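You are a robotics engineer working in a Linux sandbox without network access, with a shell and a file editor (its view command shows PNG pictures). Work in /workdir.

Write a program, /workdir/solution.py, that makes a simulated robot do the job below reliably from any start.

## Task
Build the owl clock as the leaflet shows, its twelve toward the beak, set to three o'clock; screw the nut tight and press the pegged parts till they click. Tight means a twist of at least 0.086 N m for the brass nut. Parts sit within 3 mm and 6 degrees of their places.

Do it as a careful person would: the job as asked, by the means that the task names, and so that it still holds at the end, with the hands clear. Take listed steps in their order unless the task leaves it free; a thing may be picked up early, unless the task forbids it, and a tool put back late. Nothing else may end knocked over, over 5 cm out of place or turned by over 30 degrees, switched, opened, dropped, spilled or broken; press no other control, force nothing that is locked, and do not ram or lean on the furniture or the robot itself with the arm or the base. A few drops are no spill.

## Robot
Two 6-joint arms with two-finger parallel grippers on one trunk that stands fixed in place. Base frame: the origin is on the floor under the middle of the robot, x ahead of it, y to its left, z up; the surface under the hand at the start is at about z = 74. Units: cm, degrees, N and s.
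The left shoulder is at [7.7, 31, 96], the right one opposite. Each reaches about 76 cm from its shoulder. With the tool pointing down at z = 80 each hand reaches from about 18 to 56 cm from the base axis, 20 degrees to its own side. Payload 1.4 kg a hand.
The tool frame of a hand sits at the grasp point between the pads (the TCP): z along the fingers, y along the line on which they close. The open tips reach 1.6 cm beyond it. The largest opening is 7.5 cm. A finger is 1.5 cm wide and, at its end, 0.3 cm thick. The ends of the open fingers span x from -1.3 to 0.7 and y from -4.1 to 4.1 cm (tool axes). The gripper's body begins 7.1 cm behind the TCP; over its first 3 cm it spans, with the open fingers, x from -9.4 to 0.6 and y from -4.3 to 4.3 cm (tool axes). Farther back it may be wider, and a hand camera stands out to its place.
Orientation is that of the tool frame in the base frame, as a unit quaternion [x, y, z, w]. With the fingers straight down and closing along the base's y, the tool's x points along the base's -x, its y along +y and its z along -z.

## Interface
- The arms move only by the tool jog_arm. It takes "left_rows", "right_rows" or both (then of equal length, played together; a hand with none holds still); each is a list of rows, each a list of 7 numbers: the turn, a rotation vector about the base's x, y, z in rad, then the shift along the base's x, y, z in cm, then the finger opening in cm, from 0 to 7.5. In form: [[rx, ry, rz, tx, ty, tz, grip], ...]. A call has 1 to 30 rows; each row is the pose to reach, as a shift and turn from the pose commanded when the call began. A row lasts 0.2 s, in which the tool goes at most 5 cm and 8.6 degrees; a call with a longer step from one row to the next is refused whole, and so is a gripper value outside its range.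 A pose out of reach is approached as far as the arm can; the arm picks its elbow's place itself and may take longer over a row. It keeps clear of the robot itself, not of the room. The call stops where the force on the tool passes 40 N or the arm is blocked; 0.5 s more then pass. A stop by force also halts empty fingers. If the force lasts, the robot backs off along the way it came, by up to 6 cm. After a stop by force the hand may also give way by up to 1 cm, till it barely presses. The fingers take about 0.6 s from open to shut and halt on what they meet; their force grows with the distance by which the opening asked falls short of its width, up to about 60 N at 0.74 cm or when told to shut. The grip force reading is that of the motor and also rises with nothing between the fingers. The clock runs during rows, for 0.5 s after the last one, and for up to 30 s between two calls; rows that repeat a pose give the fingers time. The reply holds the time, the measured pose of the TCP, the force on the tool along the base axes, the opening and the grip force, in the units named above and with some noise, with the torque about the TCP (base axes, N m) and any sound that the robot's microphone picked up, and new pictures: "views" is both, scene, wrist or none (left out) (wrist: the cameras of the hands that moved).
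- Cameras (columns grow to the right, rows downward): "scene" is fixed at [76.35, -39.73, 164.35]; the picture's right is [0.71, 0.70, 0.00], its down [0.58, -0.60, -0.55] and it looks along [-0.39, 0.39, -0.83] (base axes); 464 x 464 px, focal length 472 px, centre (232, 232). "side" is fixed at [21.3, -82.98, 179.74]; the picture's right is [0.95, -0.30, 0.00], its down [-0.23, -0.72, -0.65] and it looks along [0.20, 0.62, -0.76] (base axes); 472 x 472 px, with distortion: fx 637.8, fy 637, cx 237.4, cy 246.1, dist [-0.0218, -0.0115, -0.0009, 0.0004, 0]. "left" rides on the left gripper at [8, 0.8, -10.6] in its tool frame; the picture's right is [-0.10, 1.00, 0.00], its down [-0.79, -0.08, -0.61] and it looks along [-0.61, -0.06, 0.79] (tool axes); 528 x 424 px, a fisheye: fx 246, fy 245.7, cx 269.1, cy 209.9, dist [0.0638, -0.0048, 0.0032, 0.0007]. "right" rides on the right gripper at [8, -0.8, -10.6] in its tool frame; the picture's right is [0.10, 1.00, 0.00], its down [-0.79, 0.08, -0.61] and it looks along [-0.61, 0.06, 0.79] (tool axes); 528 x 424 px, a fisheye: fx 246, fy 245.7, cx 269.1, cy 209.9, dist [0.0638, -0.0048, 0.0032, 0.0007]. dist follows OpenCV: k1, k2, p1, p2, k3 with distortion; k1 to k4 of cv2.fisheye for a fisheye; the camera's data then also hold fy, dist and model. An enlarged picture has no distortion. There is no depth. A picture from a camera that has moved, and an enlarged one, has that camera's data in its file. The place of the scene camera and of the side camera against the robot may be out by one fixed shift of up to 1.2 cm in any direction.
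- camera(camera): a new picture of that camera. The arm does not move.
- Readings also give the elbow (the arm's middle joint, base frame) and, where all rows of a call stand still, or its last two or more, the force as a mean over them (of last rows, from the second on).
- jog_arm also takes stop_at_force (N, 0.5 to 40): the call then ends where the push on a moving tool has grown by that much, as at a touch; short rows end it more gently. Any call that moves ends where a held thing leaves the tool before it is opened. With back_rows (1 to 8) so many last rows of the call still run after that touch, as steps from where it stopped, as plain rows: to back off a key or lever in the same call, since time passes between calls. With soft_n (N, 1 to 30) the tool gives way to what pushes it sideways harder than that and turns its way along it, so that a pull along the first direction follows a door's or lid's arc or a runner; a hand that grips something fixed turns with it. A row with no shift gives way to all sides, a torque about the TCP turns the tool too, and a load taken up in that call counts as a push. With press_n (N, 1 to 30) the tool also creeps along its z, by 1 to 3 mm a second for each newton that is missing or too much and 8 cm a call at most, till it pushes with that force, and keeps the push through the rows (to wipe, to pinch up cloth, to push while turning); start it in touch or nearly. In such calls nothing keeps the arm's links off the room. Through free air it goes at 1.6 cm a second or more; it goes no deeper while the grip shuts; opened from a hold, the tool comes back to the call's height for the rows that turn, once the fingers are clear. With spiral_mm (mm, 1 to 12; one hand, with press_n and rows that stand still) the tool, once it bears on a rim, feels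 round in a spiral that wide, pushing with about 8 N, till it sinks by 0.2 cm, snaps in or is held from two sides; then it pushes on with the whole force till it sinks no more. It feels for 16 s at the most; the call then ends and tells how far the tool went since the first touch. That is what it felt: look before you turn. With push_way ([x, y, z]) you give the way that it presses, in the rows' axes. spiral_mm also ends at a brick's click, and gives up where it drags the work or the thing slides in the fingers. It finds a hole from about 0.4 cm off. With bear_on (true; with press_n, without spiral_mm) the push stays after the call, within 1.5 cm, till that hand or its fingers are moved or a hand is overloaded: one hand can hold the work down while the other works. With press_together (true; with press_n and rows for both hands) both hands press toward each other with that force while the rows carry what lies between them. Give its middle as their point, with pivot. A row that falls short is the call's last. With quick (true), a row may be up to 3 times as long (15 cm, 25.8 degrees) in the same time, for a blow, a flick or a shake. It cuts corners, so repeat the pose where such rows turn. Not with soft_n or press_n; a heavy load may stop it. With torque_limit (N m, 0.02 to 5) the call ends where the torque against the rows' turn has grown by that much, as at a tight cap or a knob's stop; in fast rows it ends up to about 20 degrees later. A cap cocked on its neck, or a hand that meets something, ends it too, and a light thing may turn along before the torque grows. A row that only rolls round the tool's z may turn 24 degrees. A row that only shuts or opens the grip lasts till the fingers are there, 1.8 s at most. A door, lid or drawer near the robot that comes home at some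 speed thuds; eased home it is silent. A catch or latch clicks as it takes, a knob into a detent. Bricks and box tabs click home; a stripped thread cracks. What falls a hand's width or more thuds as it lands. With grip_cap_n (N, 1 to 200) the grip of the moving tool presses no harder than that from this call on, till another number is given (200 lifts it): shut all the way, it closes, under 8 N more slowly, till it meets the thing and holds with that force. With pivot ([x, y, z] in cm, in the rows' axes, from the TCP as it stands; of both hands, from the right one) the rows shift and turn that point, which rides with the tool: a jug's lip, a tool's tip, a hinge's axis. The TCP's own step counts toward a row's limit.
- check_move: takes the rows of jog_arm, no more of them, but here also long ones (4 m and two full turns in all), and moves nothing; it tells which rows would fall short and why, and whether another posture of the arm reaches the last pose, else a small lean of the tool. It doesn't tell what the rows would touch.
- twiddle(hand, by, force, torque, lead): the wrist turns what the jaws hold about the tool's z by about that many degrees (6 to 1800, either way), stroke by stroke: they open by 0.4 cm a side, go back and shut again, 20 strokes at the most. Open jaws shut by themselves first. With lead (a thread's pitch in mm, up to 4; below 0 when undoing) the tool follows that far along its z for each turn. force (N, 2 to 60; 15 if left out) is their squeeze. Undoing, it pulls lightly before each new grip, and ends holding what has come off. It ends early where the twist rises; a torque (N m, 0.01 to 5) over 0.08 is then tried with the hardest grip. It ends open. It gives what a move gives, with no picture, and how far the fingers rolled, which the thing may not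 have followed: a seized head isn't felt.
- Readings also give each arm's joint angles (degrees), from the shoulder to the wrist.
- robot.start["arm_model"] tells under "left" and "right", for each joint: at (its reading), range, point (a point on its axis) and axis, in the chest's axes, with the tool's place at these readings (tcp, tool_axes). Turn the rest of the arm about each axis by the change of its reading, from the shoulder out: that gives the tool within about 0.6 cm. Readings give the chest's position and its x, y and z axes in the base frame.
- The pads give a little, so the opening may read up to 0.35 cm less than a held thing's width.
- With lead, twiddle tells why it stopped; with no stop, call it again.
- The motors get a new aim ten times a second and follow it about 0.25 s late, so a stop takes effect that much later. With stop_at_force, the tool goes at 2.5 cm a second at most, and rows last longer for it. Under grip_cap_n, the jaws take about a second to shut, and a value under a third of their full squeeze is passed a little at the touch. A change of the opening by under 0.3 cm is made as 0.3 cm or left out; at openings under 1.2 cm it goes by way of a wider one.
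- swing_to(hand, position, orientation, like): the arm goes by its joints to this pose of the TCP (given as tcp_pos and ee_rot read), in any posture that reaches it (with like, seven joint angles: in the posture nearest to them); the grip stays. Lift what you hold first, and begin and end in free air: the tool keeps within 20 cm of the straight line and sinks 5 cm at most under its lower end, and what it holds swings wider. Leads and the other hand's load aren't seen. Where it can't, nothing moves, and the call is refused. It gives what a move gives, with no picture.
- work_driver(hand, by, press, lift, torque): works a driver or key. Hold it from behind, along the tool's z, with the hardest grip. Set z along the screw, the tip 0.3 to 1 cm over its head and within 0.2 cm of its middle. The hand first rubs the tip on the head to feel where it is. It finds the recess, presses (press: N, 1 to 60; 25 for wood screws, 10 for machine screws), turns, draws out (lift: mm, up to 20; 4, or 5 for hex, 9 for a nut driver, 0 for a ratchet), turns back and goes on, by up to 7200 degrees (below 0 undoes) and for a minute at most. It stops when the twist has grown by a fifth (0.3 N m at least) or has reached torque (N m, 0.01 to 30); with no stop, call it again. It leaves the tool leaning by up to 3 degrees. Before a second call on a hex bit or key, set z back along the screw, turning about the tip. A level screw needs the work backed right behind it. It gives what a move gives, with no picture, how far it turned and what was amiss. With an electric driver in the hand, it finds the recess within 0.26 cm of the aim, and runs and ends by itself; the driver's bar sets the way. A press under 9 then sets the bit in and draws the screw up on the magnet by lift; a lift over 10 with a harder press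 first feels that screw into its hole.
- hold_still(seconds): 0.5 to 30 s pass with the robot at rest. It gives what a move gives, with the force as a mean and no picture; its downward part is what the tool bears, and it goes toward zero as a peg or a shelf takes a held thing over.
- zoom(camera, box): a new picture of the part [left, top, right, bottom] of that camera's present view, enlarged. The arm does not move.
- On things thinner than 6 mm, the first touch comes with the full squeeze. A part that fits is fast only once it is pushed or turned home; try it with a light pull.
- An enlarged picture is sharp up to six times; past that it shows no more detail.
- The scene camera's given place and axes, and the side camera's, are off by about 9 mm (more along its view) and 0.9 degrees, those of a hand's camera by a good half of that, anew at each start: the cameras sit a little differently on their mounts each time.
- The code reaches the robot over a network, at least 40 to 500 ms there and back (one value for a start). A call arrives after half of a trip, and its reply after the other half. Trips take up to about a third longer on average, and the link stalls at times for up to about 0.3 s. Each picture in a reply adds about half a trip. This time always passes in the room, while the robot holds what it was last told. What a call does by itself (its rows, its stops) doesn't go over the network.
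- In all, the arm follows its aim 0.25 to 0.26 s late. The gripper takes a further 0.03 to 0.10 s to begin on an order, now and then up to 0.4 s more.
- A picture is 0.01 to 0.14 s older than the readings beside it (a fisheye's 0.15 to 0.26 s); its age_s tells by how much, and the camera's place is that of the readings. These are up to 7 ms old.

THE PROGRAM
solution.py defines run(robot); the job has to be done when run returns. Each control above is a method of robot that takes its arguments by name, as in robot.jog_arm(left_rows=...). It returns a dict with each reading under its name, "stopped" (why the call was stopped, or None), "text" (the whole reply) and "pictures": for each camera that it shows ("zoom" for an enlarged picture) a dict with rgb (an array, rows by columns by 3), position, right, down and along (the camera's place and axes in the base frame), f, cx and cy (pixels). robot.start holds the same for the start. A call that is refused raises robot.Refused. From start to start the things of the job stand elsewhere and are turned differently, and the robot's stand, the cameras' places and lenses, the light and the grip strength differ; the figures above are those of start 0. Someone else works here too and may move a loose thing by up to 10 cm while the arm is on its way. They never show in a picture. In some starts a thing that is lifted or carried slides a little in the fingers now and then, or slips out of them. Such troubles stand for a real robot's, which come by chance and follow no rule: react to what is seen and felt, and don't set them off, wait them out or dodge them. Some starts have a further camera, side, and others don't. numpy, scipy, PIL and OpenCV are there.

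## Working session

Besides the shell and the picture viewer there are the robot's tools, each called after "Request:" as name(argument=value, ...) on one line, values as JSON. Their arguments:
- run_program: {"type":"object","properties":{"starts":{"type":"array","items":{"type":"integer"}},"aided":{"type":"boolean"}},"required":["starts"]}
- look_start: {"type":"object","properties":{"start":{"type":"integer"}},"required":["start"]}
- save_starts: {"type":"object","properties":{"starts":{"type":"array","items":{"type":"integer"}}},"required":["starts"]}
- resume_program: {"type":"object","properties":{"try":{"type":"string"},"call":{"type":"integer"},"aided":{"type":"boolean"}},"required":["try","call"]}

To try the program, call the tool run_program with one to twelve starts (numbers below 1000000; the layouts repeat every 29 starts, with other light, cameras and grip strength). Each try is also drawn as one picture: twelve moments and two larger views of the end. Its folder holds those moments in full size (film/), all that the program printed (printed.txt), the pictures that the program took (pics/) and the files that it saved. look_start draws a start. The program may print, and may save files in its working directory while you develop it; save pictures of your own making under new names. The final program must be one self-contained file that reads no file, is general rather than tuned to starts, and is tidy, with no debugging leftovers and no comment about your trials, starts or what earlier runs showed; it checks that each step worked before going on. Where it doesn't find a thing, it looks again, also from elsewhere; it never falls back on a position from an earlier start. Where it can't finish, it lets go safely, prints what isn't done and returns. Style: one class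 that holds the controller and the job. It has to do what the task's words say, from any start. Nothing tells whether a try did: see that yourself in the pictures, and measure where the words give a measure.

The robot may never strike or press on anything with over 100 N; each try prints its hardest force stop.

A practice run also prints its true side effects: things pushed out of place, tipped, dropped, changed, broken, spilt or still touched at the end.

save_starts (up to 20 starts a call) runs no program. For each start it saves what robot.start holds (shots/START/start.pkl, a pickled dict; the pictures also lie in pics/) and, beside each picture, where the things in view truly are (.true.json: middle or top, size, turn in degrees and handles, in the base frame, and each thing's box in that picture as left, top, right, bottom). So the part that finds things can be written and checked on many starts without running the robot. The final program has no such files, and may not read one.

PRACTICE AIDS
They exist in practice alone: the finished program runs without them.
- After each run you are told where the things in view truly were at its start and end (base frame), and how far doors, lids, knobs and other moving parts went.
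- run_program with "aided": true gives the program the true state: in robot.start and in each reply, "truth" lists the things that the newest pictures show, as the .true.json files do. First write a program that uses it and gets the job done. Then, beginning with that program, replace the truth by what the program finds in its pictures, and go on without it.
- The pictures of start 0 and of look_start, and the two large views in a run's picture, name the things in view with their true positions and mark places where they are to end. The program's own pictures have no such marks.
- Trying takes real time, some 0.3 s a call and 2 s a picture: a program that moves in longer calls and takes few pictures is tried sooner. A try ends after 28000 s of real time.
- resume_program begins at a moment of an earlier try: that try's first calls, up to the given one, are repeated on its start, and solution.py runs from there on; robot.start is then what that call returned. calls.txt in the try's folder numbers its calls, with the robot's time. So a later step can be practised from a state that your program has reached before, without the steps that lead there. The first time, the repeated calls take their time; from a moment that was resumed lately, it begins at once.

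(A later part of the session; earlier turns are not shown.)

```bash
cd /workdir && cat src/a_geometry.py src/b_models.py src/c_task.py
```

```text
"""Builds the owl clock with two soft arms, guided by the hand cameras.

Every thing has a small model made of convex solids. Fitting a model's edges to a picture gives
its pose; a Kalman filter joins these fits into the places of the things and the errors of the
arms. Units: cm, rad and N, unless a name says degrees.
"""
import contextlib
import itertools
from types import SimpleNamespace as Record

import cv2
import numpy as np
from scipy.spatial import ConvexHull
from scipy.spatial.transform import Rotation

DEG = np.pi / 180
TABLE = 74.0
HANDS = ('left', 'right')
# No change, then a tiny change of each of six numbers, for taking slopes.
TINY = 1e-4
PROBES = np.vstack([np.zeros(6), TINY * np.eye(6)])


# ------------------------------------------------------------------ poses

def unit(v):
    return v / (np.linalg.norm(v, axis=-1, keepdims=True) + 1e-12)


def wrap(angle):
    return (angle + np.pi) % (2 * np.pi) - np.pi


def pose(shift=(0, 0, 0), turn=(0, 0, 0)):
    """A 4x4 pose from a shift and a rotation vector or matrix."""
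    turn = np.asarray(turn, float)
    T = np.eye(4)
    T[:3, :3] = turn if turn.ndim == 2 else cv2.Rodrigues(turn)[0]
    T[:3, 3] = shift
    return T


def spin(axis, angle):
    """Poses that turn about the x (0), y (1) or z (2) axis; the angle may be an array."""
    i, j = (axis + 1) % 3, (axis + 2) % 3
    T = np.zeros(np.shape(angle) + (4, 4)) + np.eye(4)
    T[..., i, i] = T[..., j, j] = np.cos(angle)
    T[..., j, i] = np.sin(angle)
    T[..., i, j] = -T[..., j, i]
    return T


def flat(x=0., y=0., z=0., yaw=0.):
    T = spin(2, yaw)
    T[:3, 3] = x, y, z
    return T


def inverse(T):
    return pose(-T[:3, :3].T @ T[:3, 3], T[:3, :3].T)


def apply(T, points):
    return np.asarray(points, float) @ T[:3, :3].T + T[:3, 3]


def turn_of(R):
    return Rotation.from_matrix(R[:3, :3]).as_rotvec()


def yaw_of(T):
    return np.arctan2(T[1, 0], T[0, 0])


def bearing(start, end):
    """The level direction from one point to another."""
    return np.arctan2(end[1] - start[1], end[0] - start[0])


def nudge(T, step):
    """T moved by a shift and a turn given in its own axes."""
    return T @ pose(step[:3], step[3:])


def step_between(A, B):
    """The step with which nudge takes A to B."""
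    D = inverse(A) @ B
    return np.r_[D[:3, 3], turn_of(D)]


def raised(T, height):
    return flat(z=height) @ T


# ------------------------------------------------------------------ the arm's geometry

DOWN = np.diag([-1., 1, -1, 1])
SHOULDER_OFFSET, UPPER_ARM, FOREARM, ELBOW_BEND, WRIST_LINK = 2.0, 26.4, 25.224, 13.761 * DEG, 7.4
WRIST_IN_TOOL = np.array([-4.4, 0, -16.63])


def forward(shoulder, q):
    """The tool's pose at the joint angles q."""
    pitch = np.cumsum(q[1:4]) - [0, ELBOW_BEND, 0]
    links = np.array([UPPER_ARM, FOREARM, WRIST_LINK])
    T = spin(1, pitch[2] - np.pi) @ spin(0, q[4] - np.pi / 2) @ spin(2, q[5]) @ DOWN
    T[:3, 3] = [SHOULDER_OFFSET + links @ np.sin(pitch), 0, links @ np.cos(pitch)] - T[:3, :3] @ WRIST_IN_TOOL
    return flat(*shoulder, -q[0]) @ T


def backward(shoulder, T):
    """Joint angles for one tool pose or many, and by how many cm each lies within reach."""
    wrist = T[..., :3, 3] + T[..., :3, :3] @ WRIST_IN_TOOL - shoulder
    q1 = -np.arctan2(wrist[..., 1], wrist[..., 0])
    M = spin(2, q1) @ T @ DOWN
    pitch = np.pi + np.arctan2(M[..., 0, 2], M[..., 2, 2])
    q5 = np.pi / 2 - np.arcsin(np.clip(M[..., 1, 2], -1, 1))
    q6 = np.arctan2(M[..., 1, 0], M[..., 1, 1])
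    out = np.hypot(wrist[..., 0], wrist[..., 1]) - SHOULDER_OFFSET - WRIST_LINK * np.sin(pitch)
    up = wrist[..., 2] - WRIST_LINK * np.cos(pitch)
    span = np.hypot(out, up)
    bend = np.arccos(np.clip((span ** 2 - UPPER_ARM ** 2 - FOREARM ** 2) / (2 * UPPER_ARM * FOREARM), -1, .999))
    q2 = np.arctan2(out, up) - np.arctan2(FOREARM * np.sin(bend), UPPER_ARM + FOREARM * np.cos(bend))
    q3 = bend + ELBOW_BEND
    return np.stack([q1, q2, q3, pitch - q2 - q3, q5, q6], -1), UPPER_ARM + FOREARM - span


def upright(x, y, z, yaw=0., lean=0.):
    """A tool pose pointing down, its fingers leaning forward in the direction yaw."""
    return flat(x, y, z, yaw) @ spin(1, -lean) @ DOWN


# ------------------------------------------------------------------ models of the things

def oval(x, y, a, b=None, n=32):
    t = (np.arange(n) + .5) * 2 * np.pi / n
    k = 2 / (1 + np.cos(np.pi / n))
    return np.c_[x + a * k * np.cos(t), y + (b or a) * k * np.sin(t)]


def circle(radius, n=32):
    return oval(0, 0, radius, n=n)


def box(x, y, a, b=None):
    return np.array([[1, 1], [-1, 1], [-1, -1], [1, -1]]) * [a, b or a] + [x, y]


def mirrored(*outlines):
    half = np.vstack(outlines)
    return np.vstack([half, half * [-1, 1]])


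def stack(outline, *levels):
    """The corners of an outline repeated at some heights; a level (z, k) also scales it by k."""
    outline = np.asarray(outline, float)
    middle = (outline.max(0) + outline.min(0)) / 2
    levels = [level if isinstance(level, tuple) else (level, 1.) for level in levels]
    return np.vstack([np.c_[middle + (outline - middle) * k, np.full(len(outline), z)] for z, k in levels])


def solid(tint, corners, lines='outline', pitch=.15, opaque=True):
    """A convex solid with sample points along its edges.

    lines says which edges show: its 'outline', the rim of its 'top', the mouth of a 'hole', or
    the 'waist' of a recess.
    """
    corners = np.asarray(corners, float)
    hull = ConvexHull(corners)
    normals = hull.equations[:, :3]
    face, corner = np.divmod(np.arange(3 * len(normals)), 3)
    other = hull.neighbors[face, corner]
    sharp = (face < other) & ((normals[face] * normals[other]).sum(1) < .999999)
    face, corner, other = face[sharp], corner[sharp], other[sharp]
    start, end = (corners[hull.simplices[face, (corner + k) % 3]] for k in (1, 2))
    swap = normals[face, 2] > normals[other, 2]
    lower, upper = np.where(swap, other, face), np.where(swap, face, other)
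    counts = np.ceil(np.linalg.norm(end - start, axis=1) / pitch).astype(int).clip(1)
    edge = np.repeat(np.arange(len(counts)), counts)
    share = (np.concatenate([np.arange(n) for n in counts]) + .5) / counts[edge]
    planes = np.unique(hull.equations.round(6), axis=0)
    middle = (corners.max(0) + corners.min(0)) / 2
    return Record(tint=tint, lines=lines, corners=corners, planes=planes, middle=middle,
                  opaque=opaque and lines in ('outline', 'top'),
                  radius=np.linalg.norm(corners - middle, axis=1).max(),
                  points=start[edge] + (end - start)[edge] * share[:, None], along=unit(end - start)[edge],
                  lower=normals[lower][edge], upper=normals[upper][edge])


def middle_of(model):
    corners = np.vstack([body.corners for body in model])[:, :2]
    return (corners.max(0) + corners.min(0)) / 2


def hole(tint, outline, z):
    return solid(tint, stack(outline, z - .01, z), 'hole')


def board_model():
    ear = np.vstack([oval(8.2, 17.96, .43, n=16), [[8.82, 12], [4., 15.4]]])
    plates = oval(0, 0, 11.8, 10.5, 64), oval(0, 11, 9.2, 5.8, 48), ear, ear * [-1, 1]
    model = [solid('blue', stack(outline, 0, 1.2), 'top', .5) for outline in plates]
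    walls = [box(0, -2.87, 3.02, .15)]
    pegs = [stack(box(0, 8.3, .34), 1.2, 1.8, (2.1, .8))]
    for side in (-1, 1):
        walls += [box(side * 2.87, 0, .15, 2.72), box(side * 1.97, 2.87, 1.05, .15)]
        pegs += [stack(oval(side * 8.8, y, .28, n=12), 1.2, 1.87, (2.1, .8)) for y in (2.6, -1.2)]
        pegs += [stack(box(side * 3.4, -8.1, .34), 1.2, 1.8, (2.1, .8)),
                 stack(oval(side * 3.6, 11.5, .385, n=12), 1.2, 2.7, (2.9, .8))]
    return (model + [solid('warm', stack(wall, 1.2, 1.83), pitch=.4) for wall in walls]
            + [solid('warm', peg, pitch=.2) for peg in pegs])


def hand_model(tint, widths, lengths, bore):
    blade = mirrored([[widths[0], .5], [widths[1], lengths[0]], [.02, lengths[1]]])
    return [solid(tint, stack(circle(.787), 0, .74, (.8, .93))), solid(tint, stack(blade, 0, .25)),
            hole('light', circle(bore, 12), .8)]


def gripper_model(gap):
    """The two fingers, in the tool's frame."""
    knee = [[.796, 0, -1.222], [.796, .753, -1.222], [-2.398, 0, -1.222], [-2.398, .376, -1.222]]
    tip = [[.779, .009, 1.47], [.779, .279, 1.47], [-.292, .009, 1.508], [-.292, .279, 1.508], [-1.378, 0, .272]]
    root = [[.6, .2, -7], [.864, 3.106, -7], [-7.473, .396, -7], [-3, 3, -7]]
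    return [solid('dark', (np.array(corners) + [0, gap / 2, 0]) * [1, side, 1], pitch=pitch)
            for side in (-1, 1) for corners, pitch in ((tip + knee, .1), (knee + root, .4))]


GRIPPER_BODY = [solid('dark', stack(box(-4.4, 0, 5, 5), -25, -7.1), pitch=9)]

# A part's origin lies under its hole, and its y axis points to the owl's head when it is in place.
MODELS = dict(
    board=board_model(),
    wing=[solid('navy', stack(np.vstack([oval(0, 1.702, 1.794, 2.396), oval(0, -.763, 1.739, 2.871),
                                         oval(0, -5.406, .288, n=12)]), 0, .9), pitch=.25),
          hole('light', oval(0, 1.9, .336, n=12), .9), hole('light', oval(0, -1.9, .336, n=12), .9)],
    foot=[solid('warm', stack(mirrored(oval(.974, .806, .287, n=12), oval(1.484, -.809, .287, n=12)), 0, .9)),
          *[solid('warm', stack(oval(x, -1.197, .588, n=20), 0, .83)) for x in (-1.246, 0, 1.246)],
          hole('light', box(0, 0, .392), .9)],
    beak=[solid('warm', stack(mirrored(oval(1.187, .705, .178, n=12), oval(0, -1.754, .178, n=12)), 0, 1.2)),
          hole('light', box(0, 0, .392), 1.2)],
    eye=[solid('any', stack(circle(2.6, 48), (0, .98), .06, .84, (.9, .98)), pitch=.4),
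         hole('any', circle(2.57, 48), .9), hole('white', circle(.426, 16), .9)],
    pupil=[solid('dark', stack(circle(1.193), 0, .92, (1.13, .85), (1.3, .55), (1.4, .1)))],
    movement=[solid('dark', stack(box(0, 0, 2.55), 0, 1.6), pitch=.25),
              solid('white', stack(box(0, 3.25, .77, .7), .3, 1.), 'top'),
              solid('brass', stack(circle(.495, 16), 1.6, 2.66, (2.9, .8)), pitch=.1),
              solid('any', stack(circle(.29, 12), 2.9, 3.65, (3.74, .8)), pitch=.1),
              solid('brass', stack(circle(.176, 12), 3.74, 5.01, (5.2, .6)), pitch=.1)],
    face=[solid('warm', stack(circle(6.104, 64), 0, 1.23, (1.4, .972)), pitch=.4, opaque=False),
          solid('warm', stack(circle(5.507, 64), .382, 1.259), 'waist', .4),
          solid('red', stack([[0, 3.198], [.573, 2.231], [-.573, 2.231]], .382, .39), 'top', .1, opaque=False),
          hole('white', circle(.548, 16), .382), solid(None, stack(circle(6.), 0, .36), pitch=9)],
    nut=[solid('brass', stack(circle(1.21), (0, .941), .578, (.8, .91)), pitch=.3),
         hole('any', circle(1.1), .8), hole('any', circle(.53, 16), .8)],
    hour=hand_model('dark', (.393, .56), (2.296, 3.474), .299),
    minute=hand_model('red', (.298, .422), (3.784, 4.961), .197),
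    cap=[solid('brass', stack(circle(.647), 0, .697, (1.1, .609)), pitch=.1)])
TWELVE_MARK = 2
SHAFT_ABOVE_FACE = MODELS['movement'][2:] + [solid(None, stack(circle(3), 1.5, 2.), pitch=9)]
ROUND, POINTERS = ('eye', 'pupil', 'nut', 'cap'), ('hour', 'minute')


# ------------------------------------------------------------------ grasps and places

def grasp_table(kind):
    """Ways to hold a part: the point between the pads, the fingers' heading, the width, the
    heights between which the pads bear, and a cost."""
    def ways(x, y, headings, width, low, high, cost=0.):
        return [Record(x=x, y=y, heading=h * DEG, width=width, low=low, high=high, cost=cost) for h in headings]

    any_way = range(0, 360, 15)
    if kind == 'board':
        return [way for x, h in ((0, 90), (0, 270), (2, 0), (-2, 180)) for way in ways(x, 0, [h], 6.04, 1.35, 1.83)]
    if kind == 'wing':
        return ways(0, 0, (90, 270), 3.53, .17, .9)
    if kind == 'foot':
        return ways(0, -.35, (0, 180), 2.88, .17, .85) + ways(0, -1.05, (90, 270), 3.66, .17, .85, 1)
    if kind == 'beak':
        return (ways(0, -.53, (0, 180), 2.81, .2, 1.2, .3) + ways(-.22, .24, (64.3, 244.3), 2.49, .2, 1.2)
                + ways(.22, .24, (115.7, 295.7), 2.49, .2, 1.2))
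    if kind == 'movement':
        return ways(0, 0, (90, 270), 5.1, 1.12, 1.6) + ways(0, 0, any_way, .99, 1.75, 2.7, 3)
    if kind == 'face':
        return [way for h in any_way for side in (-90, 90)
                for way in ways(5.8 * np.cos(h * DEG), 5.8 * np.sin(h * DEG), [h + side], .6, .58, 1.3)]
    if kind in POINTERS:
        askew = [abs(np.cos(h * DEG)) for h in any_way]
        return [way for h, share in zip(any_way, askew)
                for way in ways(0, 0, [h], 1.57, *((.17, .75, share) if share < .6 else (.36, .75, 3)))]
    width, high = dict(eye=(5.2, .9), pupil=(2.39, .95), nut=(2.4, .75), cap=(1.29, .75))[kind]
    return ways(0, 0, any_way, width, .17, high)


def tool_on_part(way, lean):
    """The tool's pose in the part's frame, with the pads' bearing patch centred on the grasp point."""
    profile = np.array([[.796, 0, -1.222], [.779, 0, 1.47], [-.292, 0, 1.508], [-1.378, 0, .272]])
    ahead, _, up = apply(upright(0, 0, 0, lean=lean), profile).T
    tip = up.argmin()
    level = up[tip] + .6 * (way.high - way.low)
    middle = (np.interp(level, up[tip::-1], ahead[tip::-1]) + np.interp(level, up[tip:], ahead[tip:])) / 2
    return flat(way.x, way.y, way.low, way.heading) @ upright(-middle, 0, -up[tip], lean=lean)


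LEANS = np.array([0, 8, 16, 24, 32, 39, 45, 51]) * DEG
GRASPS = {kind: [Record(**vars(way), lean=lean, tool=tool_on_part(way, lean))
                 for way in grasp_table(kind) for lean in LEANS] for kind in MODELS}


def touch_table(x, y, z, gap):
    """Ways to set the fingertips on a point of a part."""
    ways = [Record(x=x, y=y, heading=heading * DEG, width=gap, low=z, high=z) for heading in range(0, 360, 15)]
    return [Record(**vars(way), lean=lean, tool=tool_on_part(way, lean)) for way in ways for lean in LEANS]


SHAFT_TOP = 6.4


def step(kind, x, y, z, top=SHAFT_TOP, yaw=0.):
    """One step of the leaflet: a part's place on the board and the top of the peg or shaft that it goes over.

    slack is how far off it may land, sunk how far past the top it is surely on, and stop how high
    above its place it may stand before it is pressed or let go.
    """
    return Record(kind=kind, place=flat(x, y, z, yaw), top=top, part=None, tried=[],
                  clicks=kind not in ('eye', 'face', 'nut'), sunk=.23 if kind == 'cap' else .3,
                  slack=dict(movement=.1, face=.25, nut=.2, hour=.12, minute=.08, cap=.07).get(kind, .14),
                  stop=dict(eye=.2, face=.3, nut=.95).get(kind, .5))


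def leaflet_steps():
    return [step('wing', 8.8, .7, 1.2, 2.1), step('wing', -8.8, .7, 1.2, 2.1),
            step('foot', 3.4, -8.1, 1.2, 2.1), step('foot', -3.4, -8.1, 1.2, 2.1),
            step('beak', 0, 8.3, 1.2, 2.1),
            step('eye', 3.6, 11.5, 1.2, 2.9), step('eye', -3.6, 11.5, 1.2, 2.9),
            step('pupil', 3.6, 11.5, 2.1, 2.9), step('pupil', -3.6, 11.5, 2.1, 2.9),
            step('movement', 0, 0, 1.2, 1.83), step('face', 0, 0, 2.8), step('nut', 0, 0, 3.2),
            step('hour', 0, 0, 4.1, yaw=-90 * DEG), step('minute', 0, 0, 4.95), step('cap', 0, 0, 5.8)]


# For a press from above: the height of a part's top, and the opening that straddles its peg or shaft.
TOPS = dict(wing=(.9, 1.2), foot=(.9, 1.), beak=(1.2, 0.), eye=(.9, 2.), pupil=(1.37, 0.), movement=(1.6, 3.4),
            hour=(.8, .8), minute=(.8, .7), cap=(1.1, 0.))
```

```bash
cd /workdir && cat src/c_pictures.py
```

```text
# ------------------------------------------------------------------ pictures

TINTS = dict(
    blue=lambda r, g, b: (b - r) / (r + b + 300) * 4,
    warm=lambda r, g, b: (r - b) / (r + b + 20) * 2,
    brass=lambda r, g, b: (g - b) / (g + b + 20) * 2,
    red=lambda r, g, b: (r - g) / (r + g + 20) * 2,
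    navy=lambda r, g, b: -np.log(r + g + 40) * 1.5,
    dark=lambda r, g, b: -np.log(np.maximum(np.maximum(r, g), b) + 20),
    light=lambda r, g, b: np.log(np.maximum(np.maximum(r, g), b) + 20),
    any=lambda r, g, b: np.log(r + g + b + 60),
    white=lambda r, g, b: np.log(np.minimum(np.minimum(r, g), b) + 20) * 2)
# How many pixels aside an edge is sought in each round of a fit.
NEAR, FAR = (10, 6, 4, 3), (16, 10, 6, 4, 3)


def tone(tint, colours):
    """A measure that is higher on a solid of this tint than beside it; 'any' may also be lower."""
    return TINTS[tint](*np.moveaxis(colours, -1, 0))


def contrast(tint, within, beside):
    return np.abs(within - beside) if tint == 'any' else within - beside


def fisheye_radius(picture, angle):
    return angle * np.polyval([*picture['dist'][::-1], 1], angle ** 2)


def project(picture, points):
    """The pixels at which points, given in the camera's frame, show."""
    focal = [picture['f'], picture.get('fy', picture['f'])]
    if picture.get('model') == 'fisheye':
        aside = np.linalg.norm(points[..., :2], axis=-1, keepdims=True) + 1e-9
        plane = points[..., :2] / aside * fisheye_radius(picture, np.arctan2(aside, points[..., 2:]))
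    else:
        plane = points[..., :2] / np.maximum(points[..., 2:], 1e-3)
    return plane * focal + [picture['cx'], picture['cy']]


def sample(image, pixels):
    pixels = (pixels - .5).astype('f4')
    return cv2.remap(image, pixels[..., 0], pixels[..., 1], cv2.INTER_LINEAR, borderMode=cv2.BORDER_REPLICATE)


def inside(picture, points, border=4):
    pixels = project(picture, points)
    size = np.array(picture['rgb'].shape[1::-1])
    ahead = points[..., 2] > .3 * np.linalg.norm(points, axis=-1)
    return ahead & (pixels > border).all(-1) & (pixels < size - border).all(-1)


def hidden_by(body, eye, points, margin, also_behind=False):
    """Which lines of sight from the eye to the points pass through a solid grown by the margin."""
    length = np.linalg.norm(points - eye, axis=1)
    way = (points - eye) / length[:, None]
    near = np.linalg.norm(np.cross(way, body.middle - eye), axis=1) < body.radius + 2 * max(margin, 0)
    hidden = np.zeros(len(points), bool)
    if near.any():
        rate = way[near] @ body.planes[:, :3].T
        depth = (margin - body.planes[:, 3] - body.planes[:, :3] @ eye) / np.where(np.abs(rate) < 1e-9, 1e-9, rate)
        enter, leave = np.where(rate < 0, depth, 0).max(1), np.where(rate >= 0, depth, 1e9).min(1)
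        hidden[near] = (enter < leave) & (also_behind | (enter < length[near] - 2.5 * max(margin, 0) - .02))
    return hidden


def subset(record, keep):
    return Record(**{name: values[keep] for name, values in vars(record).items()})


def visible_edges(picture, model, T, screens=()):
    """The edge points of a model at T that show past the screens (model, pose, margin).

    All poses are given in the camera's frame.
    """
    eye = inverse(T)[:3, 3]
    parts = []
    for index, body in enumerate(model):
        if body.tint is None:
            continue
        lower, upper = (((eye - body.points) * normal).sum(1) > 0 for normal in (body.lower, body.upper))
        top = (body.upper[:, 2] > .999) & upper
        recess = body.lines in ('hole', 'waist')
        if body.lines == 'waist':
            shows = top & lower | (body.lower[:, 2] < -.999) & ~lower & ~upper
        else:
            shows = lower != upper if body.lines == 'outline' else top
        keep = np.flatnonzero(shows)
        for other in model:
            if other is not body and other.opaque and len(keep):
                merges = other.tint == body.tint and not recess
                margin = -.02 if recess or other.tint is None else .08
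                keep = keep[~hidden_by(other, eye, body.points[keep], margin, merges)]
        outward = (body.lower + body.upper)[keep]
        outward[top[keep] | recess, 2] = 0
        parts.append((body.points[keep], body.along[keep], unit(outward) * (-1 if recess else 1),
                      np.full(len(keep), index)))
    edges = Record(**dict(zip(('points', 'along', 'outward', 'body'), map(np.concatenate, zip(*parts)))))
    keep = inside(picture, apply(T, edges.points))
    for screen, place, margin in screens:
        back = inverse(place)
        points = apply(back @ T, edges.points)
        for body in screen:
            if body.opaque:
                keep &= ~hidden_by(body, back[:3, 3], points, margin)
    return subset(edges, keep)


def edge_normals(picture, edges, T):
    """The pixels of edge points, and the directions along and out of the edge in the picture."""
    pixels = project(picture, apply(T, edges.points))
    along = unit(project(picture, apply(T, edges.points + .01 * edges.along)) - pixels)
    outward = project(picture, apply(T, edges.points + .01 * edges.outward)) - pixels
    normal = along[:, ::-1] * [1, -1]
    return pixels, along, normal * np.where((outward * normal).sum(1) < 0, -1, 1)[:, None]


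def find_edges(picture, model, edges, T, reach):
    """Seeks each edge point across its edge, up to reach pixels: its pixel, normal and clearness."""
    pixels, along, normal = edge_normals(picture, edges, T)
    pad = 8
    offsets = np.arange(-2 * reach - pad, 2 * reach + pad + 1) / 2
    lines = pixels[:, None] + offsets[None, :, None] * normal[:, None]
    colours = sum(sample(picture['smooth'], lines + k * along[:, None]) for k in (-1, 0, 1)) / 3
    drop = np.zeros((len(pixels), len(offsets) - 2 * pad))
    for index in np.unique(edges.body):
        own, tint = edges.body == index, model[index].tint
        tones = tone(tint, colours[own])
        drop[own] = contrast(tint, tones[:, pad - 3:-pad - 3], tones[:, pad + 3:-pad + 3])
    best = (drop * np.exp(-.5 * (offsets[pad:-pad] / (.9 * reach)) ** 2)).argmax(1)
    row = np.arange(len(pixels))
    clearness = np.clip(drop[row, best] / .12 - 1, 0, 1)
    change = unit(colours[row, best + pad + 4] - colours[row, best + pad - 4])
    slope = np.maximum((np.gradient(colours, axis=1) * change[:, None]).sum(2), 0) ** 2
    shift = offsets[best + pad]
    for _ in range(3):
        weight = slope * np.exp(-.5 * ((offsets - shift[:, None]) / 1.3) ** 2)
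        shift = (weight * offsets).sum(1) / (weight.sum(1) + 1e-9)
    return pixels + shift[:, None] * normal, normal, clearness


def fit_edges(picture, model, guess, spread, screens=(), start=None, reaches=NEAR):
    """Fits a model's pose to a picture; spread is the covariance of the step from the guess.

    Returns the pose, the step, what the picture alone tells of it (information and evidence),
    and as a score the share of the edge points that lie on an edge. Edges of 'any' tint may fade.
    """
    prior = np.linalg.inv(spread)
    step = np.zeros(6) if start is None else step_between(guess, start)
    for reach in reaches:
        T = nudge(guess, step)
        edges = visible_edges(picture, model, T, screens)
        if len(edges.body) < 8:
            return Record(pose=T, step=step, score=0., count=0, edges=edges, good=np.zeros(len(edges.body), bool))
        found, normal, clearness = find_edges(picture, model, edges, T, reach)
        misses = [((project(picture, apply(nudge(guess, step + change), edges.points)) - found) * normal).sum(1)
                  for change in PROBES]
        miss, slope = misses[0], (np.array(misses[1:]) - misses[0]).T / TINY
        noise = np.hypot(.4, .012 * picture['f'] / np.linalg.norm(apply(T, edges.points), axis=1))
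        change = np.zeros(6)
        for blur in np.geomspace(.7 * reach, max(.3, reach / 7), 6):
            scale = np.maximum(blur, 1.3 * noise)
            weight = clearness / (1 + ((miss + slope @ change) / scale) ** 2) ** 2
            weight = weight * min(1., 40 / max(weight.sum(), 1e-9)) / (noise * scale / 1.3)
            information = slope.T @ (slope * weight[:, None])
            change = -np.linalg.solve(information + prior, slope.T @ (weight * miss) + prior @ step)
        step = step + change
    good = (np.abs(miss + slope @ change) < 2.4 * noise) & (clearness > .5)
    due = (clearness > .5) | np.array([body.tint != 'any' for body in model])[edges.body]
    return Record(pose=nudge(guess, step), step=step, information=information, evidence=(information + prior) @ step,
                  score=good.sum() / max(due.sum(), .6 * len(due), 14), count=good.sum(), edges=edges, good=good)


def search_plane(picture, model, guess, span, turns=(0.,), screens=()):
    """The pose, shifted by up to span in the guess's own plane and turned, whose edges stand out most."""
    size = picture['f'] / np.linalg.norm(guess[:3, 3])
    pitch = max(span / 14, 1 / size)
    gap = max(1.3, pitch * size)
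    blurred = cv2.GaussianBlur(picture['smooth'], (0, 0), gap / 2)
    tones = {tint: tone(tint, blurred) for tint in {body.tint for body in model} - {None}}
    line = np.arange(-span, span + pitch / 2, pitch)
    shifts = np.array([(x, y, 0) for x in line for y in line])
    middle = flat(*middle_of(model))
    best = -1., guess
    for turn in turns:
        T = guess @ middle @ flat(yaw=turn) @ inverse(middle)
        edges = visible_edges(picture, model, T, screens)
        edges = subset(edges, slice(None, None, 1 + len(edges.body) // 120))
        if len(edges.body) < 8:
            continue
        normal = gap * edge_normals(picture, edges, T)[2]
        pixels = project(picture, apply(T, edges.points) + (shifts @ guess[:3, :3].T)[:, None])
        merit = np.zeros(len(shifts))
        for index in np.unique(edges.body):
            own, tint = edges.body == index, model[index].tint
            drop = contrast(tint, *(sample(tones[tint], pixels[:, own] + side * normal[own]) for side in (-1, 1)))
            merit += np.clip(drop / .3, -.7, 1).sum(1) / len(own)
        if merit.max() > best[0]:
            best = merit.max(), pose(guess[:3, :3] @ shifts[merit.argmax()]) @ T
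    return best[1]


def tab_marks(picture, T, screens):
    """For each quarter turn of the movement at T, how sharp the picture is where its tab would be.

    The shiny tab may take on the table's colour. Only on the far side can it also lack a bright edge.
    """
    body, tab, *shaft = MODELS['movement']
    light = tone('any', picture['smooth'])
    size = picture['f'] / np.linalg.norm(T[:3, 3])
    sharp = np.abs(cv2.GaussianBlur(light, (0, 0), .025 * size) - cv2.GaussianBlur(light, (0, 0), .06 * size))
    sharp = cv2.dilate(sharp, np.ones((int(.25 * size) + 1,) * 2))
    marks = np.zeros(4)
    for quarter in range(4):
        turned = T @ flat(yaw=quarter * np.pi / 2)
        points = apply(turned, visible_edges(picture, [tab], turned).points)
        for model, place, margin in [([body, *shaft], T, 0), *screens]:
            back = inverse(place)
            for other in model:
                points = points[~hidden_by(other, back[:3, 3], apply(back, points), .3 + margin, True)]
        if len(points) > 3:
            marks[quarter] = np.percentile(sample(sharp, project(picture, points)[None]), 80)
        eye = inverse(turned)[:3, 3]
        if eye[1] < -abs(eye[0]) or len(points) <= 3:
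            marks[quarter] = max(marks[quarter], .02)
    return marks


# ------------------------------------------------------------------ the table seen from above

MAP_CELL, MAP_CORNER, MAP_SHAPE = .2, np.array([0, -75]), (475, 825)
MAP_POINTS = np.dstack([*np.indices(MAP_SHAPE) * MAP_CELL, np.zeros(MAP_SHAPE)]) + [*MAP_CORNER, TABLE + .5]
# Each part's colour, and the area in square cm that it takes up in a slanting view.
LOOKS = dict(wing=('navy', 27), foot=('warm', 12), beak=('warm', 8.5), eye=('white', 20), pupil=('dark', 6.2),
             movement=('dark', 33), face=('warm', 135), nut=('warm', 5.4), hour=('dark', 5.2), minute=('warm', 6.4),
             cap=('warm', 2.2))


def map_cells(points):
    cells = np.round((points[..., :2] - MAP_CORNER) / MAP_CELL).astype(int)
    return np.clip(cells, 0, np.array(MAP_SHAPE) - 1)


def grown(mask, width):
    size = 2 * int(round(width / MAP_CELL)) + 1
    return cv2.dilate(mask, cv2.getStructuringElement(cv2.MORPH_ELLIPSE, (size, size)))


def covered(picture, screens):
    """The pixels that the screens take up."""
    mask = np.zeros(picture['rgb'].shape[:2], 'u1')
    for model, place, _ in screens:
        for body in model:
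            points = apply(place, np.vstack([body.points, body.corners]))
            points = points[points[:, 2] > .5]
            if len(points) > 2:
                cv2.fillConvexPoly(mask, cv2.convexHull(project(picture, points).astype('i4')), 255)
    return cv2.dilate(mask, np.ones((7, 7)))


def top_view(picture, camera, screens):
    """Maps of where the picture shows bare table and each colour of the things, past the screens."""
    points = apply(inverse(camera), MAP_POINTS)
    pixels = project(picture, points)
    shown = inside(picture, points) & (sample(covered(picture, screens), pixels) == 0)
    shown &= np.linalg.norm(points, axis=2) < 64
    colours = sample(picture['smooth'], pixels) + 5
    grey = shown & (np.ptp(colours, axis=2) < .3 * colours.max(2)) & (np.abs(MAP_POINTS[..., 0] - 48) < 20)
    table = usual = np.median(colours[grey], axis=0) if grey.any() else np.full(3, 150.)
    for limit in (.25, .15, .1):
        ratio = colours / table
        bare = (shown & (np.abs(ratio.mean(2) - 1) < limit) & (np.ptp(ratio, axis=2) < .1)).astype('f4')[::5, ::5, None]
        total = cv2.GaussianBlur(np.dstack([colours[::5, ::5] * bare, bare]), (0, 0), 4) + 1e-3 * np.r_[usual, 1]
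        table = cv2.resize(total[..., :3] / total[..., 3:], MAP_SHAPE[::-1])
    r, g, b = np.moveaxis(colours / table - 1, -1, 0)
    masks = dict(shown=shown, bare=(np.abs(g) < .2) & (np.abs(r - b) < .13), blue=(b - r > .35) & (g > -.33),
                 navy=(b - r > .14) & (g < -.33), dark=(g < -.36) & (np.abs(r - b) < .14),
                 white=np.minimum(r, b) > .21, warm=r - b > .2)
    return {name: (mask & shown).astype('u1') for name, mask in masks.items()}


def find_board(view):
    """The level pose at which the board, less dial and eyes, covers most blue and least bare table, or None."""
    gain = ((view['blue'] | view['navy']).astype('f4') - view['bare'])[::2, ::2]
    shapes = [(plate.corners, 1.) for plate in MODELS['board'][:4]]
    shapes += [(stack(oval(*disc), 0), 0.) for disc in ((0, 0, 6.5), (3.6, 11.5, 2.8), (-3.6, 11.5, 2.8))]
    best = 70 / (2 * MAP_CELL) ** 2, None
    for yaw in np.arange(0, 360, 4) * DEG:
        outline = np.zeros((105, 105), 'f4')
        for corners, weight in shapes:
            cells = apply(flat(yaw=yaw), corners)[:, 1::-1] / (2 * MAP_CELL) + 52.5
            cv2.fillConvexPoly(outline, cv2.convexHull(cells.astype('i4')), weight)
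        _, merit, _, (column, row) = cv2.minMaxLoc(cv2.filter2D(gain, -1, outline, borderType=cv2.BORDER_CONSTANT))
        if merit > best[0]:
            best = merit, flat(*MAP_POINTS[2 * row, 2 * column, :2], TABLE, yaw)
    return best[1]


def find_blobs(view):
    """Patches of one colour: the middle of each, the kinds that it may be, and whether it lies free."""
    ground = view['bare'] | view['blue']
    blobs = []
    for colour in ('navy', 'dark', 'white', 'warm'):
        closed = cv2.morphologyEx(view[colour], cv2.MORPH_CLOSE, np.ones((3, 3)))
        for contour in cv2.findContours(closed, cv2.RETR_LIST, cv2.CHAIN_APPROX_NONE)[0]:
            area = (len(contour) / 2 - cv2.contourArea(contour, True)) * MAP_CELL ** 2
            kinds = [kind for kind, (own, usual) in LOOKS.items() if own == colour and .3 < area / usual < 2.2]
            if not kinds:
                continue
            low, high = np.maximum(contour.min(0)[0] - 8, 0), contour.max(0)[0] + 9
            window = slice(low[1], high[1]), slice(low[0], high[0])
            patch = cv2.drawContours(np.zeros_like(ground[window]), [contour - low], 0, 1, cv2.FILLED)
            ring = grown(patch, 1.4) > grown(patch, .7)
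            shown = view['shown'][window][ring]
            free = shown.mean() > .6 and ground[window][ring].sum() > .7 * shown.sum()
            blobs.append(Record(middle=MAP_POINTS[window][patch > 0].mean(0), kinds=kinds, area=area, free=free))
    return blobs
```

```bash
cd /workdir && cat src/d_controller.py
```

```text
# ------------------------------------------------------------------ the controller and the job

# An arm's errors: of its base, joint zeros, sag, backlash, the tool's seat, and a rest that wanders.
BASE, ZERO, SAG, BACKLASH, SEAT, WANDER = (slice(6 * k, 6 * k + 6) for k in range(6))
ARM_SPREAD = np.r_[.7, .7, .9, np.array([.8, 1.2, .8, 1, 1, 1, 2, 2, 1.5, .01, .05, .08, .3, .3, .01,
                                         .15, .1, .06, .1, .12, .06]) * DEG,
                   .3, .3, .3, np.array([.5, .5, 4, .05, .05, .06, .1, .08, .08]) * DEG]
ARM_USUAL = np.r_[np.zeros(15), np.array([.4, .3, 0, -.2, -.1, 0, -.03, -.13, -.02]) * DEG, np.zeros(12)]
FRICTION = np.array([.5, 1.3, 1.1, .8, .75, .75]) * DEG
STIFFNESS, PLAY = np.array([80, 80, 80, 10, 10, 10]), .2 * DEG
WAYS, RUN_UP, EASE = np.array([1, 1, 1, -1, 1, 1]), 3 * DEG, FRICTION * [.4, .6, .6, .6, .4, .6]
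FINGER_POINTS = np.unique((np.vstack([body.points for body in gripper_model(0)[2:]]) / .35).round(), axis=0,
                          return_index=True)[1]
FINGER_POINTS = np.vstack([body.points for body in gripper_model(0)[2:]])[FINGER_POINTS]
FINGER_POINTS = FINGER_POINTS[FINGER_POINTS[:, 2] > -5]
LEAST_ELBOW = ELBOW_BEND + 12 * DEG
REGRASP_COST = 3.
HOVER = .5
HELD_SPREAD = np.array([.04, .06, .04, .6 * DEG, 1.5 * DEG, 1.5 * DEG])
SLID_SPREAD = np.array([.3, .08, .3, 1.5 * DEG, 8 * DEG, 3 * DEG])
OFFSETS = np.array(list(itertools.product(np.linspace(-.36, .36, 25), repeat=2)))
CARRY_GRIP, NUT_GRIP, FIRM_GRIP = 30, 32, 55
NUT_PITCH, NUT_RUN, NUT_HOLD, NUT_TWIST = .1, .6, .36, .12


@contextlib.contextmanager
def going_on():
    """Reports a setback, which is raised as an InterruptedError, and lets the work go on."""
    try:
        yield
    except InterruptedError as setback:
        print(f'Setback: {setback}.')


class OwlClockBuilder:
    """Finds the parts, carries each to its place on the board and makes it fast."""

    def __init__(self, robot):
        self.robot = robot
        self.reply = robot.start
        self.state = np.tile(ARM_USUAL, 2)
        self.spread = np.diag(np.tile(ARM_SPREAD, 2) ** 2)
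        self.arms = [self.describe_arm(index, hand) for index, hand in enumerate(HANDS)]
        self.things = []
        self.board = None
        self.steps = leaflet_steps()
        self.working = self.arms[0]
        self.clicked = False
        self.cut_short = False
        self.knocks = 0
        self.lost_at = None
        self.twists = []
        self.flaws = []
        self.known_table = np.zeros((0, 2))

    # -------------------------------------------------------------- where the arms are

    def describe_arm(self, index, hand):
        start = self.robot.start
        model = start['arm_model'][hand]
        chest = np.subtract(start[hand + '_tcp_pos'], model['tcp'])
        shoulder = chest + [*model['point'][0][:2], model['point'][1][2]]
        q = self.joint_angles(hand, model['at'])
        limits = np.sort([self.joint_angles(hand, ends) for ends in np.transpose(model['range'])], axis=0)
        tool = forward(shoulder, q)
        mount = inverse(tool) @ self.camera_reading(start['pictures'][hand])
        return Record(hand=hand, shoulder=shoulder, limits=limits,
                      errors=np.arange(36) + 36 * index, q=q, aim=tool, anchored=False, pull=np.zeros(6),
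                      friction=np.array([FRICTION, -FRICTION]), given_mount=mount, mount=mount,
                      gap=start[hand + '_finger_gap'], grip=7.5, holds=None, approaches=0)

    @staticmethod
    def joint_angles(hand, readings):
        """The six joint angles, those of the mirrored right arm counted like the left arm's."""
        q = np.array(readings)[[0, 1, 3, 4, 5, 6]] * DEG
        return q if hand == 'left' else q * [-1, 1, 1, 1, -1, -1] + [0, 0, 0, 0, np.pi, 0]

    @staticmethod
    def camera_reading(picture):
        axes = np.array([picture['right'], picture['down'], picture['along']]).T
        return pose(picture['position'], Rotation.from_matrix(axes).as_matrix())

    @staticmethod
    def bending(errors, q, pull):
        """By how much the joints truly differ from their readings; pull tells which way each last went."""
        pitch = np.cumsum(q[..., 1:4], -1) - [0, ELBOW_BEND, 0]
        load = np.zeros(q.shape)
        load[..., 3:0:-1] = np.cumsum((np.sin(pitch) * [7.5, 5, 1.4])[..., ::-1], -1)
        load[..., 4] = .6 * np.cos(q[..., 4]) * np.cos(pitch[..., 2])
        return errors[ZERO] + errors[SAG] * load + errors[BACKLASH] * pull + errors[WANDER]

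    def tool(self, arm, state=None, q=None):
        """Where the fingers truly are, or would be at the readings q."""
        errors = (self.state if state is None else state)[arm.errors]
        q = arm.q if q is None else q
        chain = forward((0, 0, 0), q + self.bending(errors, q, arm.pull))
        return nudge(nudge(pose(arm.shoulder), errors[BASE]) @ chain, errors[SEAT])

    def camera(self, arm, state=None):
        return self.tool(arm, state) @ arm.mount

    def solve(self, arm, T, pull=0.):
        """The readings at which the fingers truly are at T (one pose or many), and the reach to spare."""
        errors = self.state[arm.errors]
        base, seat = nudge(pose(arm.shoulder), errors[BASE]), nudge(np.eye(4), errors[SEAT])
        bent, spare = backward(np.zeros(3), inverse(base) @ T @ inverse(seat))
        return bent - self.bending(errors, bent, pull), spare

    def joints_for(self, arm, T, pull=0.):
        return self.solve(arm, T, pull)[0]

    def room(self, arm, T):
        """How freely the arm reaches T (one pose or many): 1 or more is ample, below 0 is not at all."""
        q, spare = self.solve(arm, T)
        to_limits = np.minimum(q - arm.limits[0], arm.limits[1] - q).min(-1)
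        return np.minimum((spare - .3) / 3, (to_limits - 3 * DEG) / (12 * DEG))

    def note_joints(self, arm, q):
        keep = np.exp(-np.abs(q - arm.q).sum() / (40 * DEG))
        wander = arm.errors[WANDER]
        self.state[wander] *= keep
        self.spread[wander] *= keep
        self.spread[:, wander] *= keep
        self.spread[wander, wander] += (1 - keep ** 2) * ARM_SPREAD[WANDER] ** 2
        arm.pull = np.clip(arm.pull + (q - arm.q) / PLAY, -1, 1)
        arm.q = q

    def listen(self, reply):
        self.clicked |= any(line.startswith('heard') and ('snap' in line or 'click' in line)
                            for line in reply['text'].splitlines())
        return reply

    def note(self, reply):
        """Takes in the readings of a reply; the TCP's place sharpens the rounded joint angles."""
        self.reply = self.listen(reply)
        for arm in self.arms:
            q = self.joint_angles(arm.hand, reply[arm.hand + '_joint angles'])
            places = np.array([forward(arm.shoulder, q + change)[:3, 3] for change in PROBES])
            slope = (places[1:] - places[0]).T / TINY
            miss = reply[arm.hand + '_tcp_pos'] - places[0]
            self.note_joints(arm, q + slope.T @ np.linalg.solve(slope @ slope.T + 100 * np.eye(3), miss))
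            arm.gap = reply[arm.hand + '_finger_gap']
        return reply

    # -------------------------------------------------------------- moving

    def play(self, arm, aims, pressing=False, **options):
        """Commands the poses one a row, with rows put in where a step is too long."""
        rows = []
        for before, aim in zip([arm.aim] + aims, aims):
            step = step_between(before, aim)
            count = int(max(np.linalg.norm(step[:3]) / 4.8, np.linalg.norm(step[3:]) / (8.3 * DEG))) + 1
            rows += [nudge(before, step * k / count) for k in range(1, count + 1)]
        for first in range(0, len(rows), 30):
            batch = rows[first:first + 30]
            numbers = [[*turn_of(aim @ inverse(arm.aim)), *(aim - arm.aim)[:3, 3], arm.grip] for aim in batch]
            reply = self.robot.jog_arm(**{arm.hand + '_rows': np.array(numbers).tolist()}, **options)
            arm.aim = batch[-1]
            self.note(reply)
            self.cut_short = bool(reply['stopped']) or 'out of reach' in reply['text']
            if self.cut_short:
                arm.aim, arm.anchored = forward(arm.shoulder, arm.q), False
                break
        if arm.holds and arm.gap < arm.holds.width - .35:
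            raise InterruptedError(f'the {arm.holds.kind} has left the fingers')
        if reply['stopped'] and not pressing:
            self.knocks += 'force' in reply['stopped']
            raise (RuntimeError if self.knocks > 2 else InterruptedError)('the hand was stopped on its way')

    def anchor(self, arm):
        """After a call that ended early, makes the commanded pose known again by commanding the present one."""
        if arm.anchored:
            return
        here = forward(arm.shoulder, arm.q)
        try:
            reply = self.robot.swing_to(hand=arm.hand, position=here[:3, 3].tolist(),
                                        orientation=Rotation.from_matrix(here[:3, :3]).as_quat().tolist(),
                                        like=list(self.reply[arm.hand + '_joint angles']))
        except self.robot.Refused:
            return
        arm.aim, arm.anchored = here, not reply['stopped']
        self.note(reply)

    def glide(self, arm, path, speed=3.5):
        """Follows a path of joint angles smoothly, each motor leading by its joint's friction."""
        path = np.array(path)
        path += np.outer(np.maximum(0, LEAST_ELBOW - path[:, 2]), [0, -.5, 1, -.5, 0, 0])
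        path = np.array([arm.q, *np.clip(path, arm.limits[0] + 2.5 * DEG, arm.limits[1] - 2.5 * DEG)])
        places = np.array([forward(arm.shoulder, q)[:3, 3] for q in path])
        lengths = np.maximum(np.linalg.norm(np.diff(places, axis=0), axis=1),
                             np.linalg.norm(np.diff(path, axis=0), axis=1) / (2.5 * DEG))
        marks = np.r_[0, np.cumsum(lengths + 1e-6)]
        left, pace, ticks = 0., .3, []
        while left < marks[-1]:
            ticks.append(marks[-1] - left)
            left += min(pace, speed, 1.2 + np.sqrt(1.2 * (marks[-1] - left)))
            pace *= 1.6
        lead = backward(arm.shoulder, arm.aim)[0] - arm.q
        rest, aims = arm.q, []
        for tick in ticks[::-1]:
            q = np.array([np.interp(tick, marks, column) for column in path.T])
            moving = np.abs(q - rest) > .08 * DEG
            lead = np.where(moving, np.where(q > rest, *arm.friction), lead + rest - q)
            rest = np.where(moving, q, rest)
            aims.append(forward(arm.shoulder, q + lead))
            lead = lead + q - rest
        self.play(arm, aims + aims[-1:])

    def line(self, arm, start, end):
        """Joint angles along the straight line between two true poses."""
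        step = step_between(start, end)
        count = int(max(np.linalg.norm(step[:3]) / 2, np.linalg.norm(step[3:]) / (8 * DEG))) + 1
        return [self.joints_for(arm, nudge(start, step * k / count)) for k in range(1, count + 1)]

    def set_grip(self, arm, opening, **options):
        arm.grip = float(np.clip(opening, 0, 7.5))
        self.play(arm, [arm.aim], **options)

    # -------------------------------------------------------------- where the things are

    def add_thing(self, kind, place, on=None):
        """Gives a thing six slots in the filter: x, y and yaw, and a rise and two tilts that are mostly nil."""
        thing = Record(kind=kind, model=MODELS[kind], slots=len(self.state) + np.arange(6),
                       on=None, z=TABLE, taken=None, in_hand=None, slid=False, width=0., done=False)
        self.state = np.r_[self.state, np.zeros(6)]
        self.spread = np.pad(self.spread, (0, 6))
        self.things.append(thing)
        self.put(thing, place, on)
        return thing

    def put(self, thing, place, on=None, spread=1.):
        """Takes the thing to lie level at this place, known to spread cm, on the table or on a thing."""
        local = place if on is None else inverse(self.place(on)) @ place
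        thing.on, thing.z = on, local[2, 3]
        self.state[thing.slots] = local[0, 3], local[1, 3], yaw_of(local), 0, 0, 0
        self.spread[thing.slots] = self.spread[:, thing.slots] = 0
        self.loosen(thing, spread)

    def loosen(self, thing, spread):
        turn = 1e-3 if thing.kind in ROUND else spread / (8 if thing.kind == 'board' else 3)
        self.spread[thing.slots, thing.slots] += np.array([spread, spread, turn, 0, 0, 0]) ** 2

    def tilt(self, thing, place):
        """Takes the thing to lie tilted as this pose is, at a height that is known only roughly."""
        self.state[thing.slots[4:]] = step_between(self.place(thing), place)[3:5]
        self.spread[thing.slots[3:], thing.slots[3:]] += np.array([.3, .08, .08]) ** 2

    def place(self, thing, state=None):
        for arm in self.arms:
            if arm.holds is thing:
                return self.tool(arm, state=state) @ thing.in_hand
        x, y, yaw, rise, *tilts = (self.state if state is None else state)[thing.slots]
        local = flat(x, y, thing.z + rise, yaw) @ pose(turn=(*tilts, 0))
        return local if thing.on is None else self.place(thing.on, state) @ local

    def snap(self, arm, points=None):
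        """A picture by the hand's camera, enlarged on the world points if some are given."""
        if points is None:
            picture = self.listen(self.robot.camera(camera=arm.hand))['pictures'][arm.hand]
        else:
            lens = self.robot.start['pictures'][arm.hand]
            size = np.array(lens['rgb'].shape[1::-1])
            pixels = np.clip(project(lens, apply(inverse(self.camera(arm)), points)), 0, size)
            half = np.clip(np.ptp(pixels, axis=0).max() / 2, 64, 150)
            middle = np.clip((pixels.max(0) + pixels.min(0)) / 2, half + 1, size - half - 1)
            corners = [int(v) for v in np.r_[middle - half, middle + half]]
            picture = self.listen(self.robot.zoom(camera=arm.hand, box=corners))['pictures']['zoom']
        self.note_joints(arm, backward(arm.shoulder, self.camera_reading(picture) @ inverse(arm.given_mount))[0])
        return dict(picture, smooth=cv2.GaussianBlur(picture['rgb'].astype('f4'), (0, 0), .7))

    def bounds(self, thing, margin):
        """World points round a thing, that far outside it."""
        corners = np.vstack([body.corners for body in thing.model])
        return apply(self.place(thing), (corners[:, None] + margin * np.c_[circle(1, 8), np.zeros(8)]).reshape(-1, 3))

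    @staticmethod
    def hand_screens(arm):
        """The hand and what it holds, with poses in its camera's frame."""
        hand = inverse(arm.mount)
        held = [(arm.holds.model, hand @ arm.holds.in_hand, .12)] if arm.holds else []
        return [(gripper_model(arm.gap), hand, .1), (GRIPPER_BODY, hand, .3)] + held

    def screens(self, arm, seen):
        """What may hide a thing from the arm's camera, with poses in the camera's frame."""
        back = inverse(self.camera(arm))
        near = [thing for thing in self.lying(seen) if thing is not self.board
                and np.linalg.norm((self.place(thing) - self.place(seen))[:2, 3]) < 25]
        return (self.hand_screens(arm)[:2 if seen is arm.holds else 3]
                + [(thing.model, back @ self.place(thing), .4 if thing.kind == 'face' and not seen.on else .12)
                   for thing in near])

    @staticmethod
    def fit_floor(thing, T):
        """The covariance that the faults of a model leave in a fit at T, however sharp the picture."""
        large = thing.kind == 'board'
        depth = np.r_[inverse(T)[:3, 3], 0, 0, 0] * (.001 if large else .006)
        return np.outer(depth, depth) + np.diag(np.r_[[.012] * 3, [(.06 if large else .6) * DEG] * 3] ** 2)

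    def measure(self, arm, picture, thing, span=0., near=None):
        """Fits a lying thing in a picture and, if the fit is good, updates the filter with it.

        The thing is sought up to span from where it is thought to be, or from the pose near.
        """
        guess = inverse(self.camera(arm)) @ self.place(thing)
        slots, below = arm.errors, thing
        while below:
            slots, below = np.r_[slots, below.slots], below.on
        slope = np.zeros((6, len(self.state)))
        for slot in slots:
            state = self.state.copy()
            state[slot] += TINY
            slope[:, slot] = step_between(guess, inverse(self.camera(arm, state)) @ self.place(thing, state)) / TINY
        large, floor, screens = thing.kind == 'board', self.fit_floor(thing, guess), self.screens(arm, thing)
        start = guess if near is None else inverse(self.camera(arm)) @ near
        if span:
            turns = [0.] if thing.kind in ROUND else np.arange(-2, 3) * (1.5 if large else 6) * DEG
            start = search_plane(picture, thing.model, start, span, turns, screens)
        leeway = .3 + span + np.linalg.norm((start - guess)[:3, 3])
        loose = slope @ self.spread @ slope.T + floor
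        loose += np.diag([leeway, leeway, .02, .001, .001, 1e-3 if thing.kind in ROUND else .1 + leeway / 8]) ** 2
        reaches = FAR if np.sqrt(loose[2, 2]) > .3 or not (large or span) else NEAR
        fit = fit_edges(picture, thing.model, guess, loose, screens, start, reaches)
        if fit.score < .5 or fit.count < (60 if large else 14):
            return None
        for _ in range(2):
            expected = slope @ self.spread @ slope.T + floor
            weights = np.linalg.inv(expected)
            narrowed = np.linalg.inv(fit.information + weights)
            step = narrowed @ fit.evidence
            fit.surprise = step @ weights @ step + (step - fit.step) @ fit.information @ (step - fit.step)
            if fit.surprise < 30:
                break
            log('  surprise', thing.kind, fit.surprise, fit.score, fit.count, fit.step / UNITS)
            if large and (fit.score < .62 or fit.count < 110):
                return None
            self.loosen(thing, leeway)
            self.spread[arm.errors[WANDER], arm.errors[WANDER]] += (3 * ARM_SPREAD[WANDER]) ** 2
        else:
            return None
        gain = self.spread @ slope.T @ weights
        self.state += gain @ step
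        self.spread -= gain @ (expected - narrowed) @ gain.T
        self.spread = (self.spread + self.spread.T) / 2
        return fit

    def mind_tab(self, arm, picture, part):
        """Turns the loose movement's square by quarters, so that its tab lies where the picture shows it."""
        seen = inverse(self.camera(arm)) @ self.place(part)
        marks = tab_marks(picture, seen, self.screens(arm, part))
        log('tab', marks * 100)
        self.state[part.slots[2]] += np.argmax(marks * [1.3, 1, 1, 1]) * np.pi / 2

    def measure_held(self, arm, picture=None):
        """Fits the held part in a picture: as it was taken, unless it fits clearly better as having slid."""
        def fit_with(spread, starts, reaches):
            freedom = to_part @ np.diag(spread ** 2) @ to_part.T + floor / 2
            if part.kind in ROUND:
                freedom[5] = freedom[:, 5] = [0, 0, 0, 0, 0, 1e-8]
            fit = max((fit_edges(picture, part.model, guess, freedom + floor, screens, hand @ start, reaches)
                       for start in starts), key=lambda fit: fit.score)
            weighed = np.linalg.solve(freedom + floor, fit.step)
            fit.in_hand = nudge(part.taken, freedom @ weighed)
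            fit.score *= fit.count >= 14 and fit.step @ weighed < 20
            return fit

        part, hand = arm.holds, inverse(arm.mount)
        picture = picture or self.snap(arm, self.bounds(part, 1))
        guess, to_part = hand @ part.taken, np.kron(np.eye(2), part.taken[:3, :3].T)
        floor, screens = self.fit_floor(part, guess), self.screens(arm, part)
        fit = max((fit_with(HELD_SPREAD, [part.in_hand], reaches) for reaches in (NEAR[2:], NEAR)),
                  key=lambda fit: fit.score)
        if fit.score < .85:
            slid = fit_with(SLID_SPREAD, [pose((x, 0, z), (0, tilt * DEG, 0)) @ part.taken for x in (-.5, 0, .5)
                                          for z in (0, .5) for tilt in (-10, 0, 10)], FAR)
            if slid.score > max(.5, fit.score + .12):
                log('SLID', part.kind, step_between(inverse(part.taken), inverse(slid.in_hand)) / UNITS, fit.score, slid.score)
                fit, part.taken, part.slid = slid, slid.in_hand, True
        if fit.score < .5:
            return None
        part.in_hand = fit.in_hand
        return fit

    def calibrate_camera(self, arm):
        """Finds how the camera sits on the hand from pictures of the fingers."""
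        given = inverse(arm.given_mount)
        spread = np.diag([.5, .5, .5, .007, .007, .007]) ** 2
        information, evidence, start = np.linalg.inv(spread), np.zeros(6), None
        for opening in (7.5, 4.5, 2):
            self.set_grip(arm, opening)
            model = gripper_model(arm.gap)
            tips = apply(self.tool(arm), stack(circle(arm.gap / 2 + 2), 0))
            picture = self.snap(arm, None if start is None else tips)
            fit = fit_edges(picture, model, given, spread, [(GRIPPER_BODY, given, .5)], start,
                            (25, *FAR) if start is None else NEAR)
            if fit.score > .5:
                information, evidence = information + fit.information, evidence + fit.evidence
                start = nudge(given, np.linalg.solve(information, evidence))
                arm.mount = inverse(start)
        self.set_grip(arm, 7.5)
```

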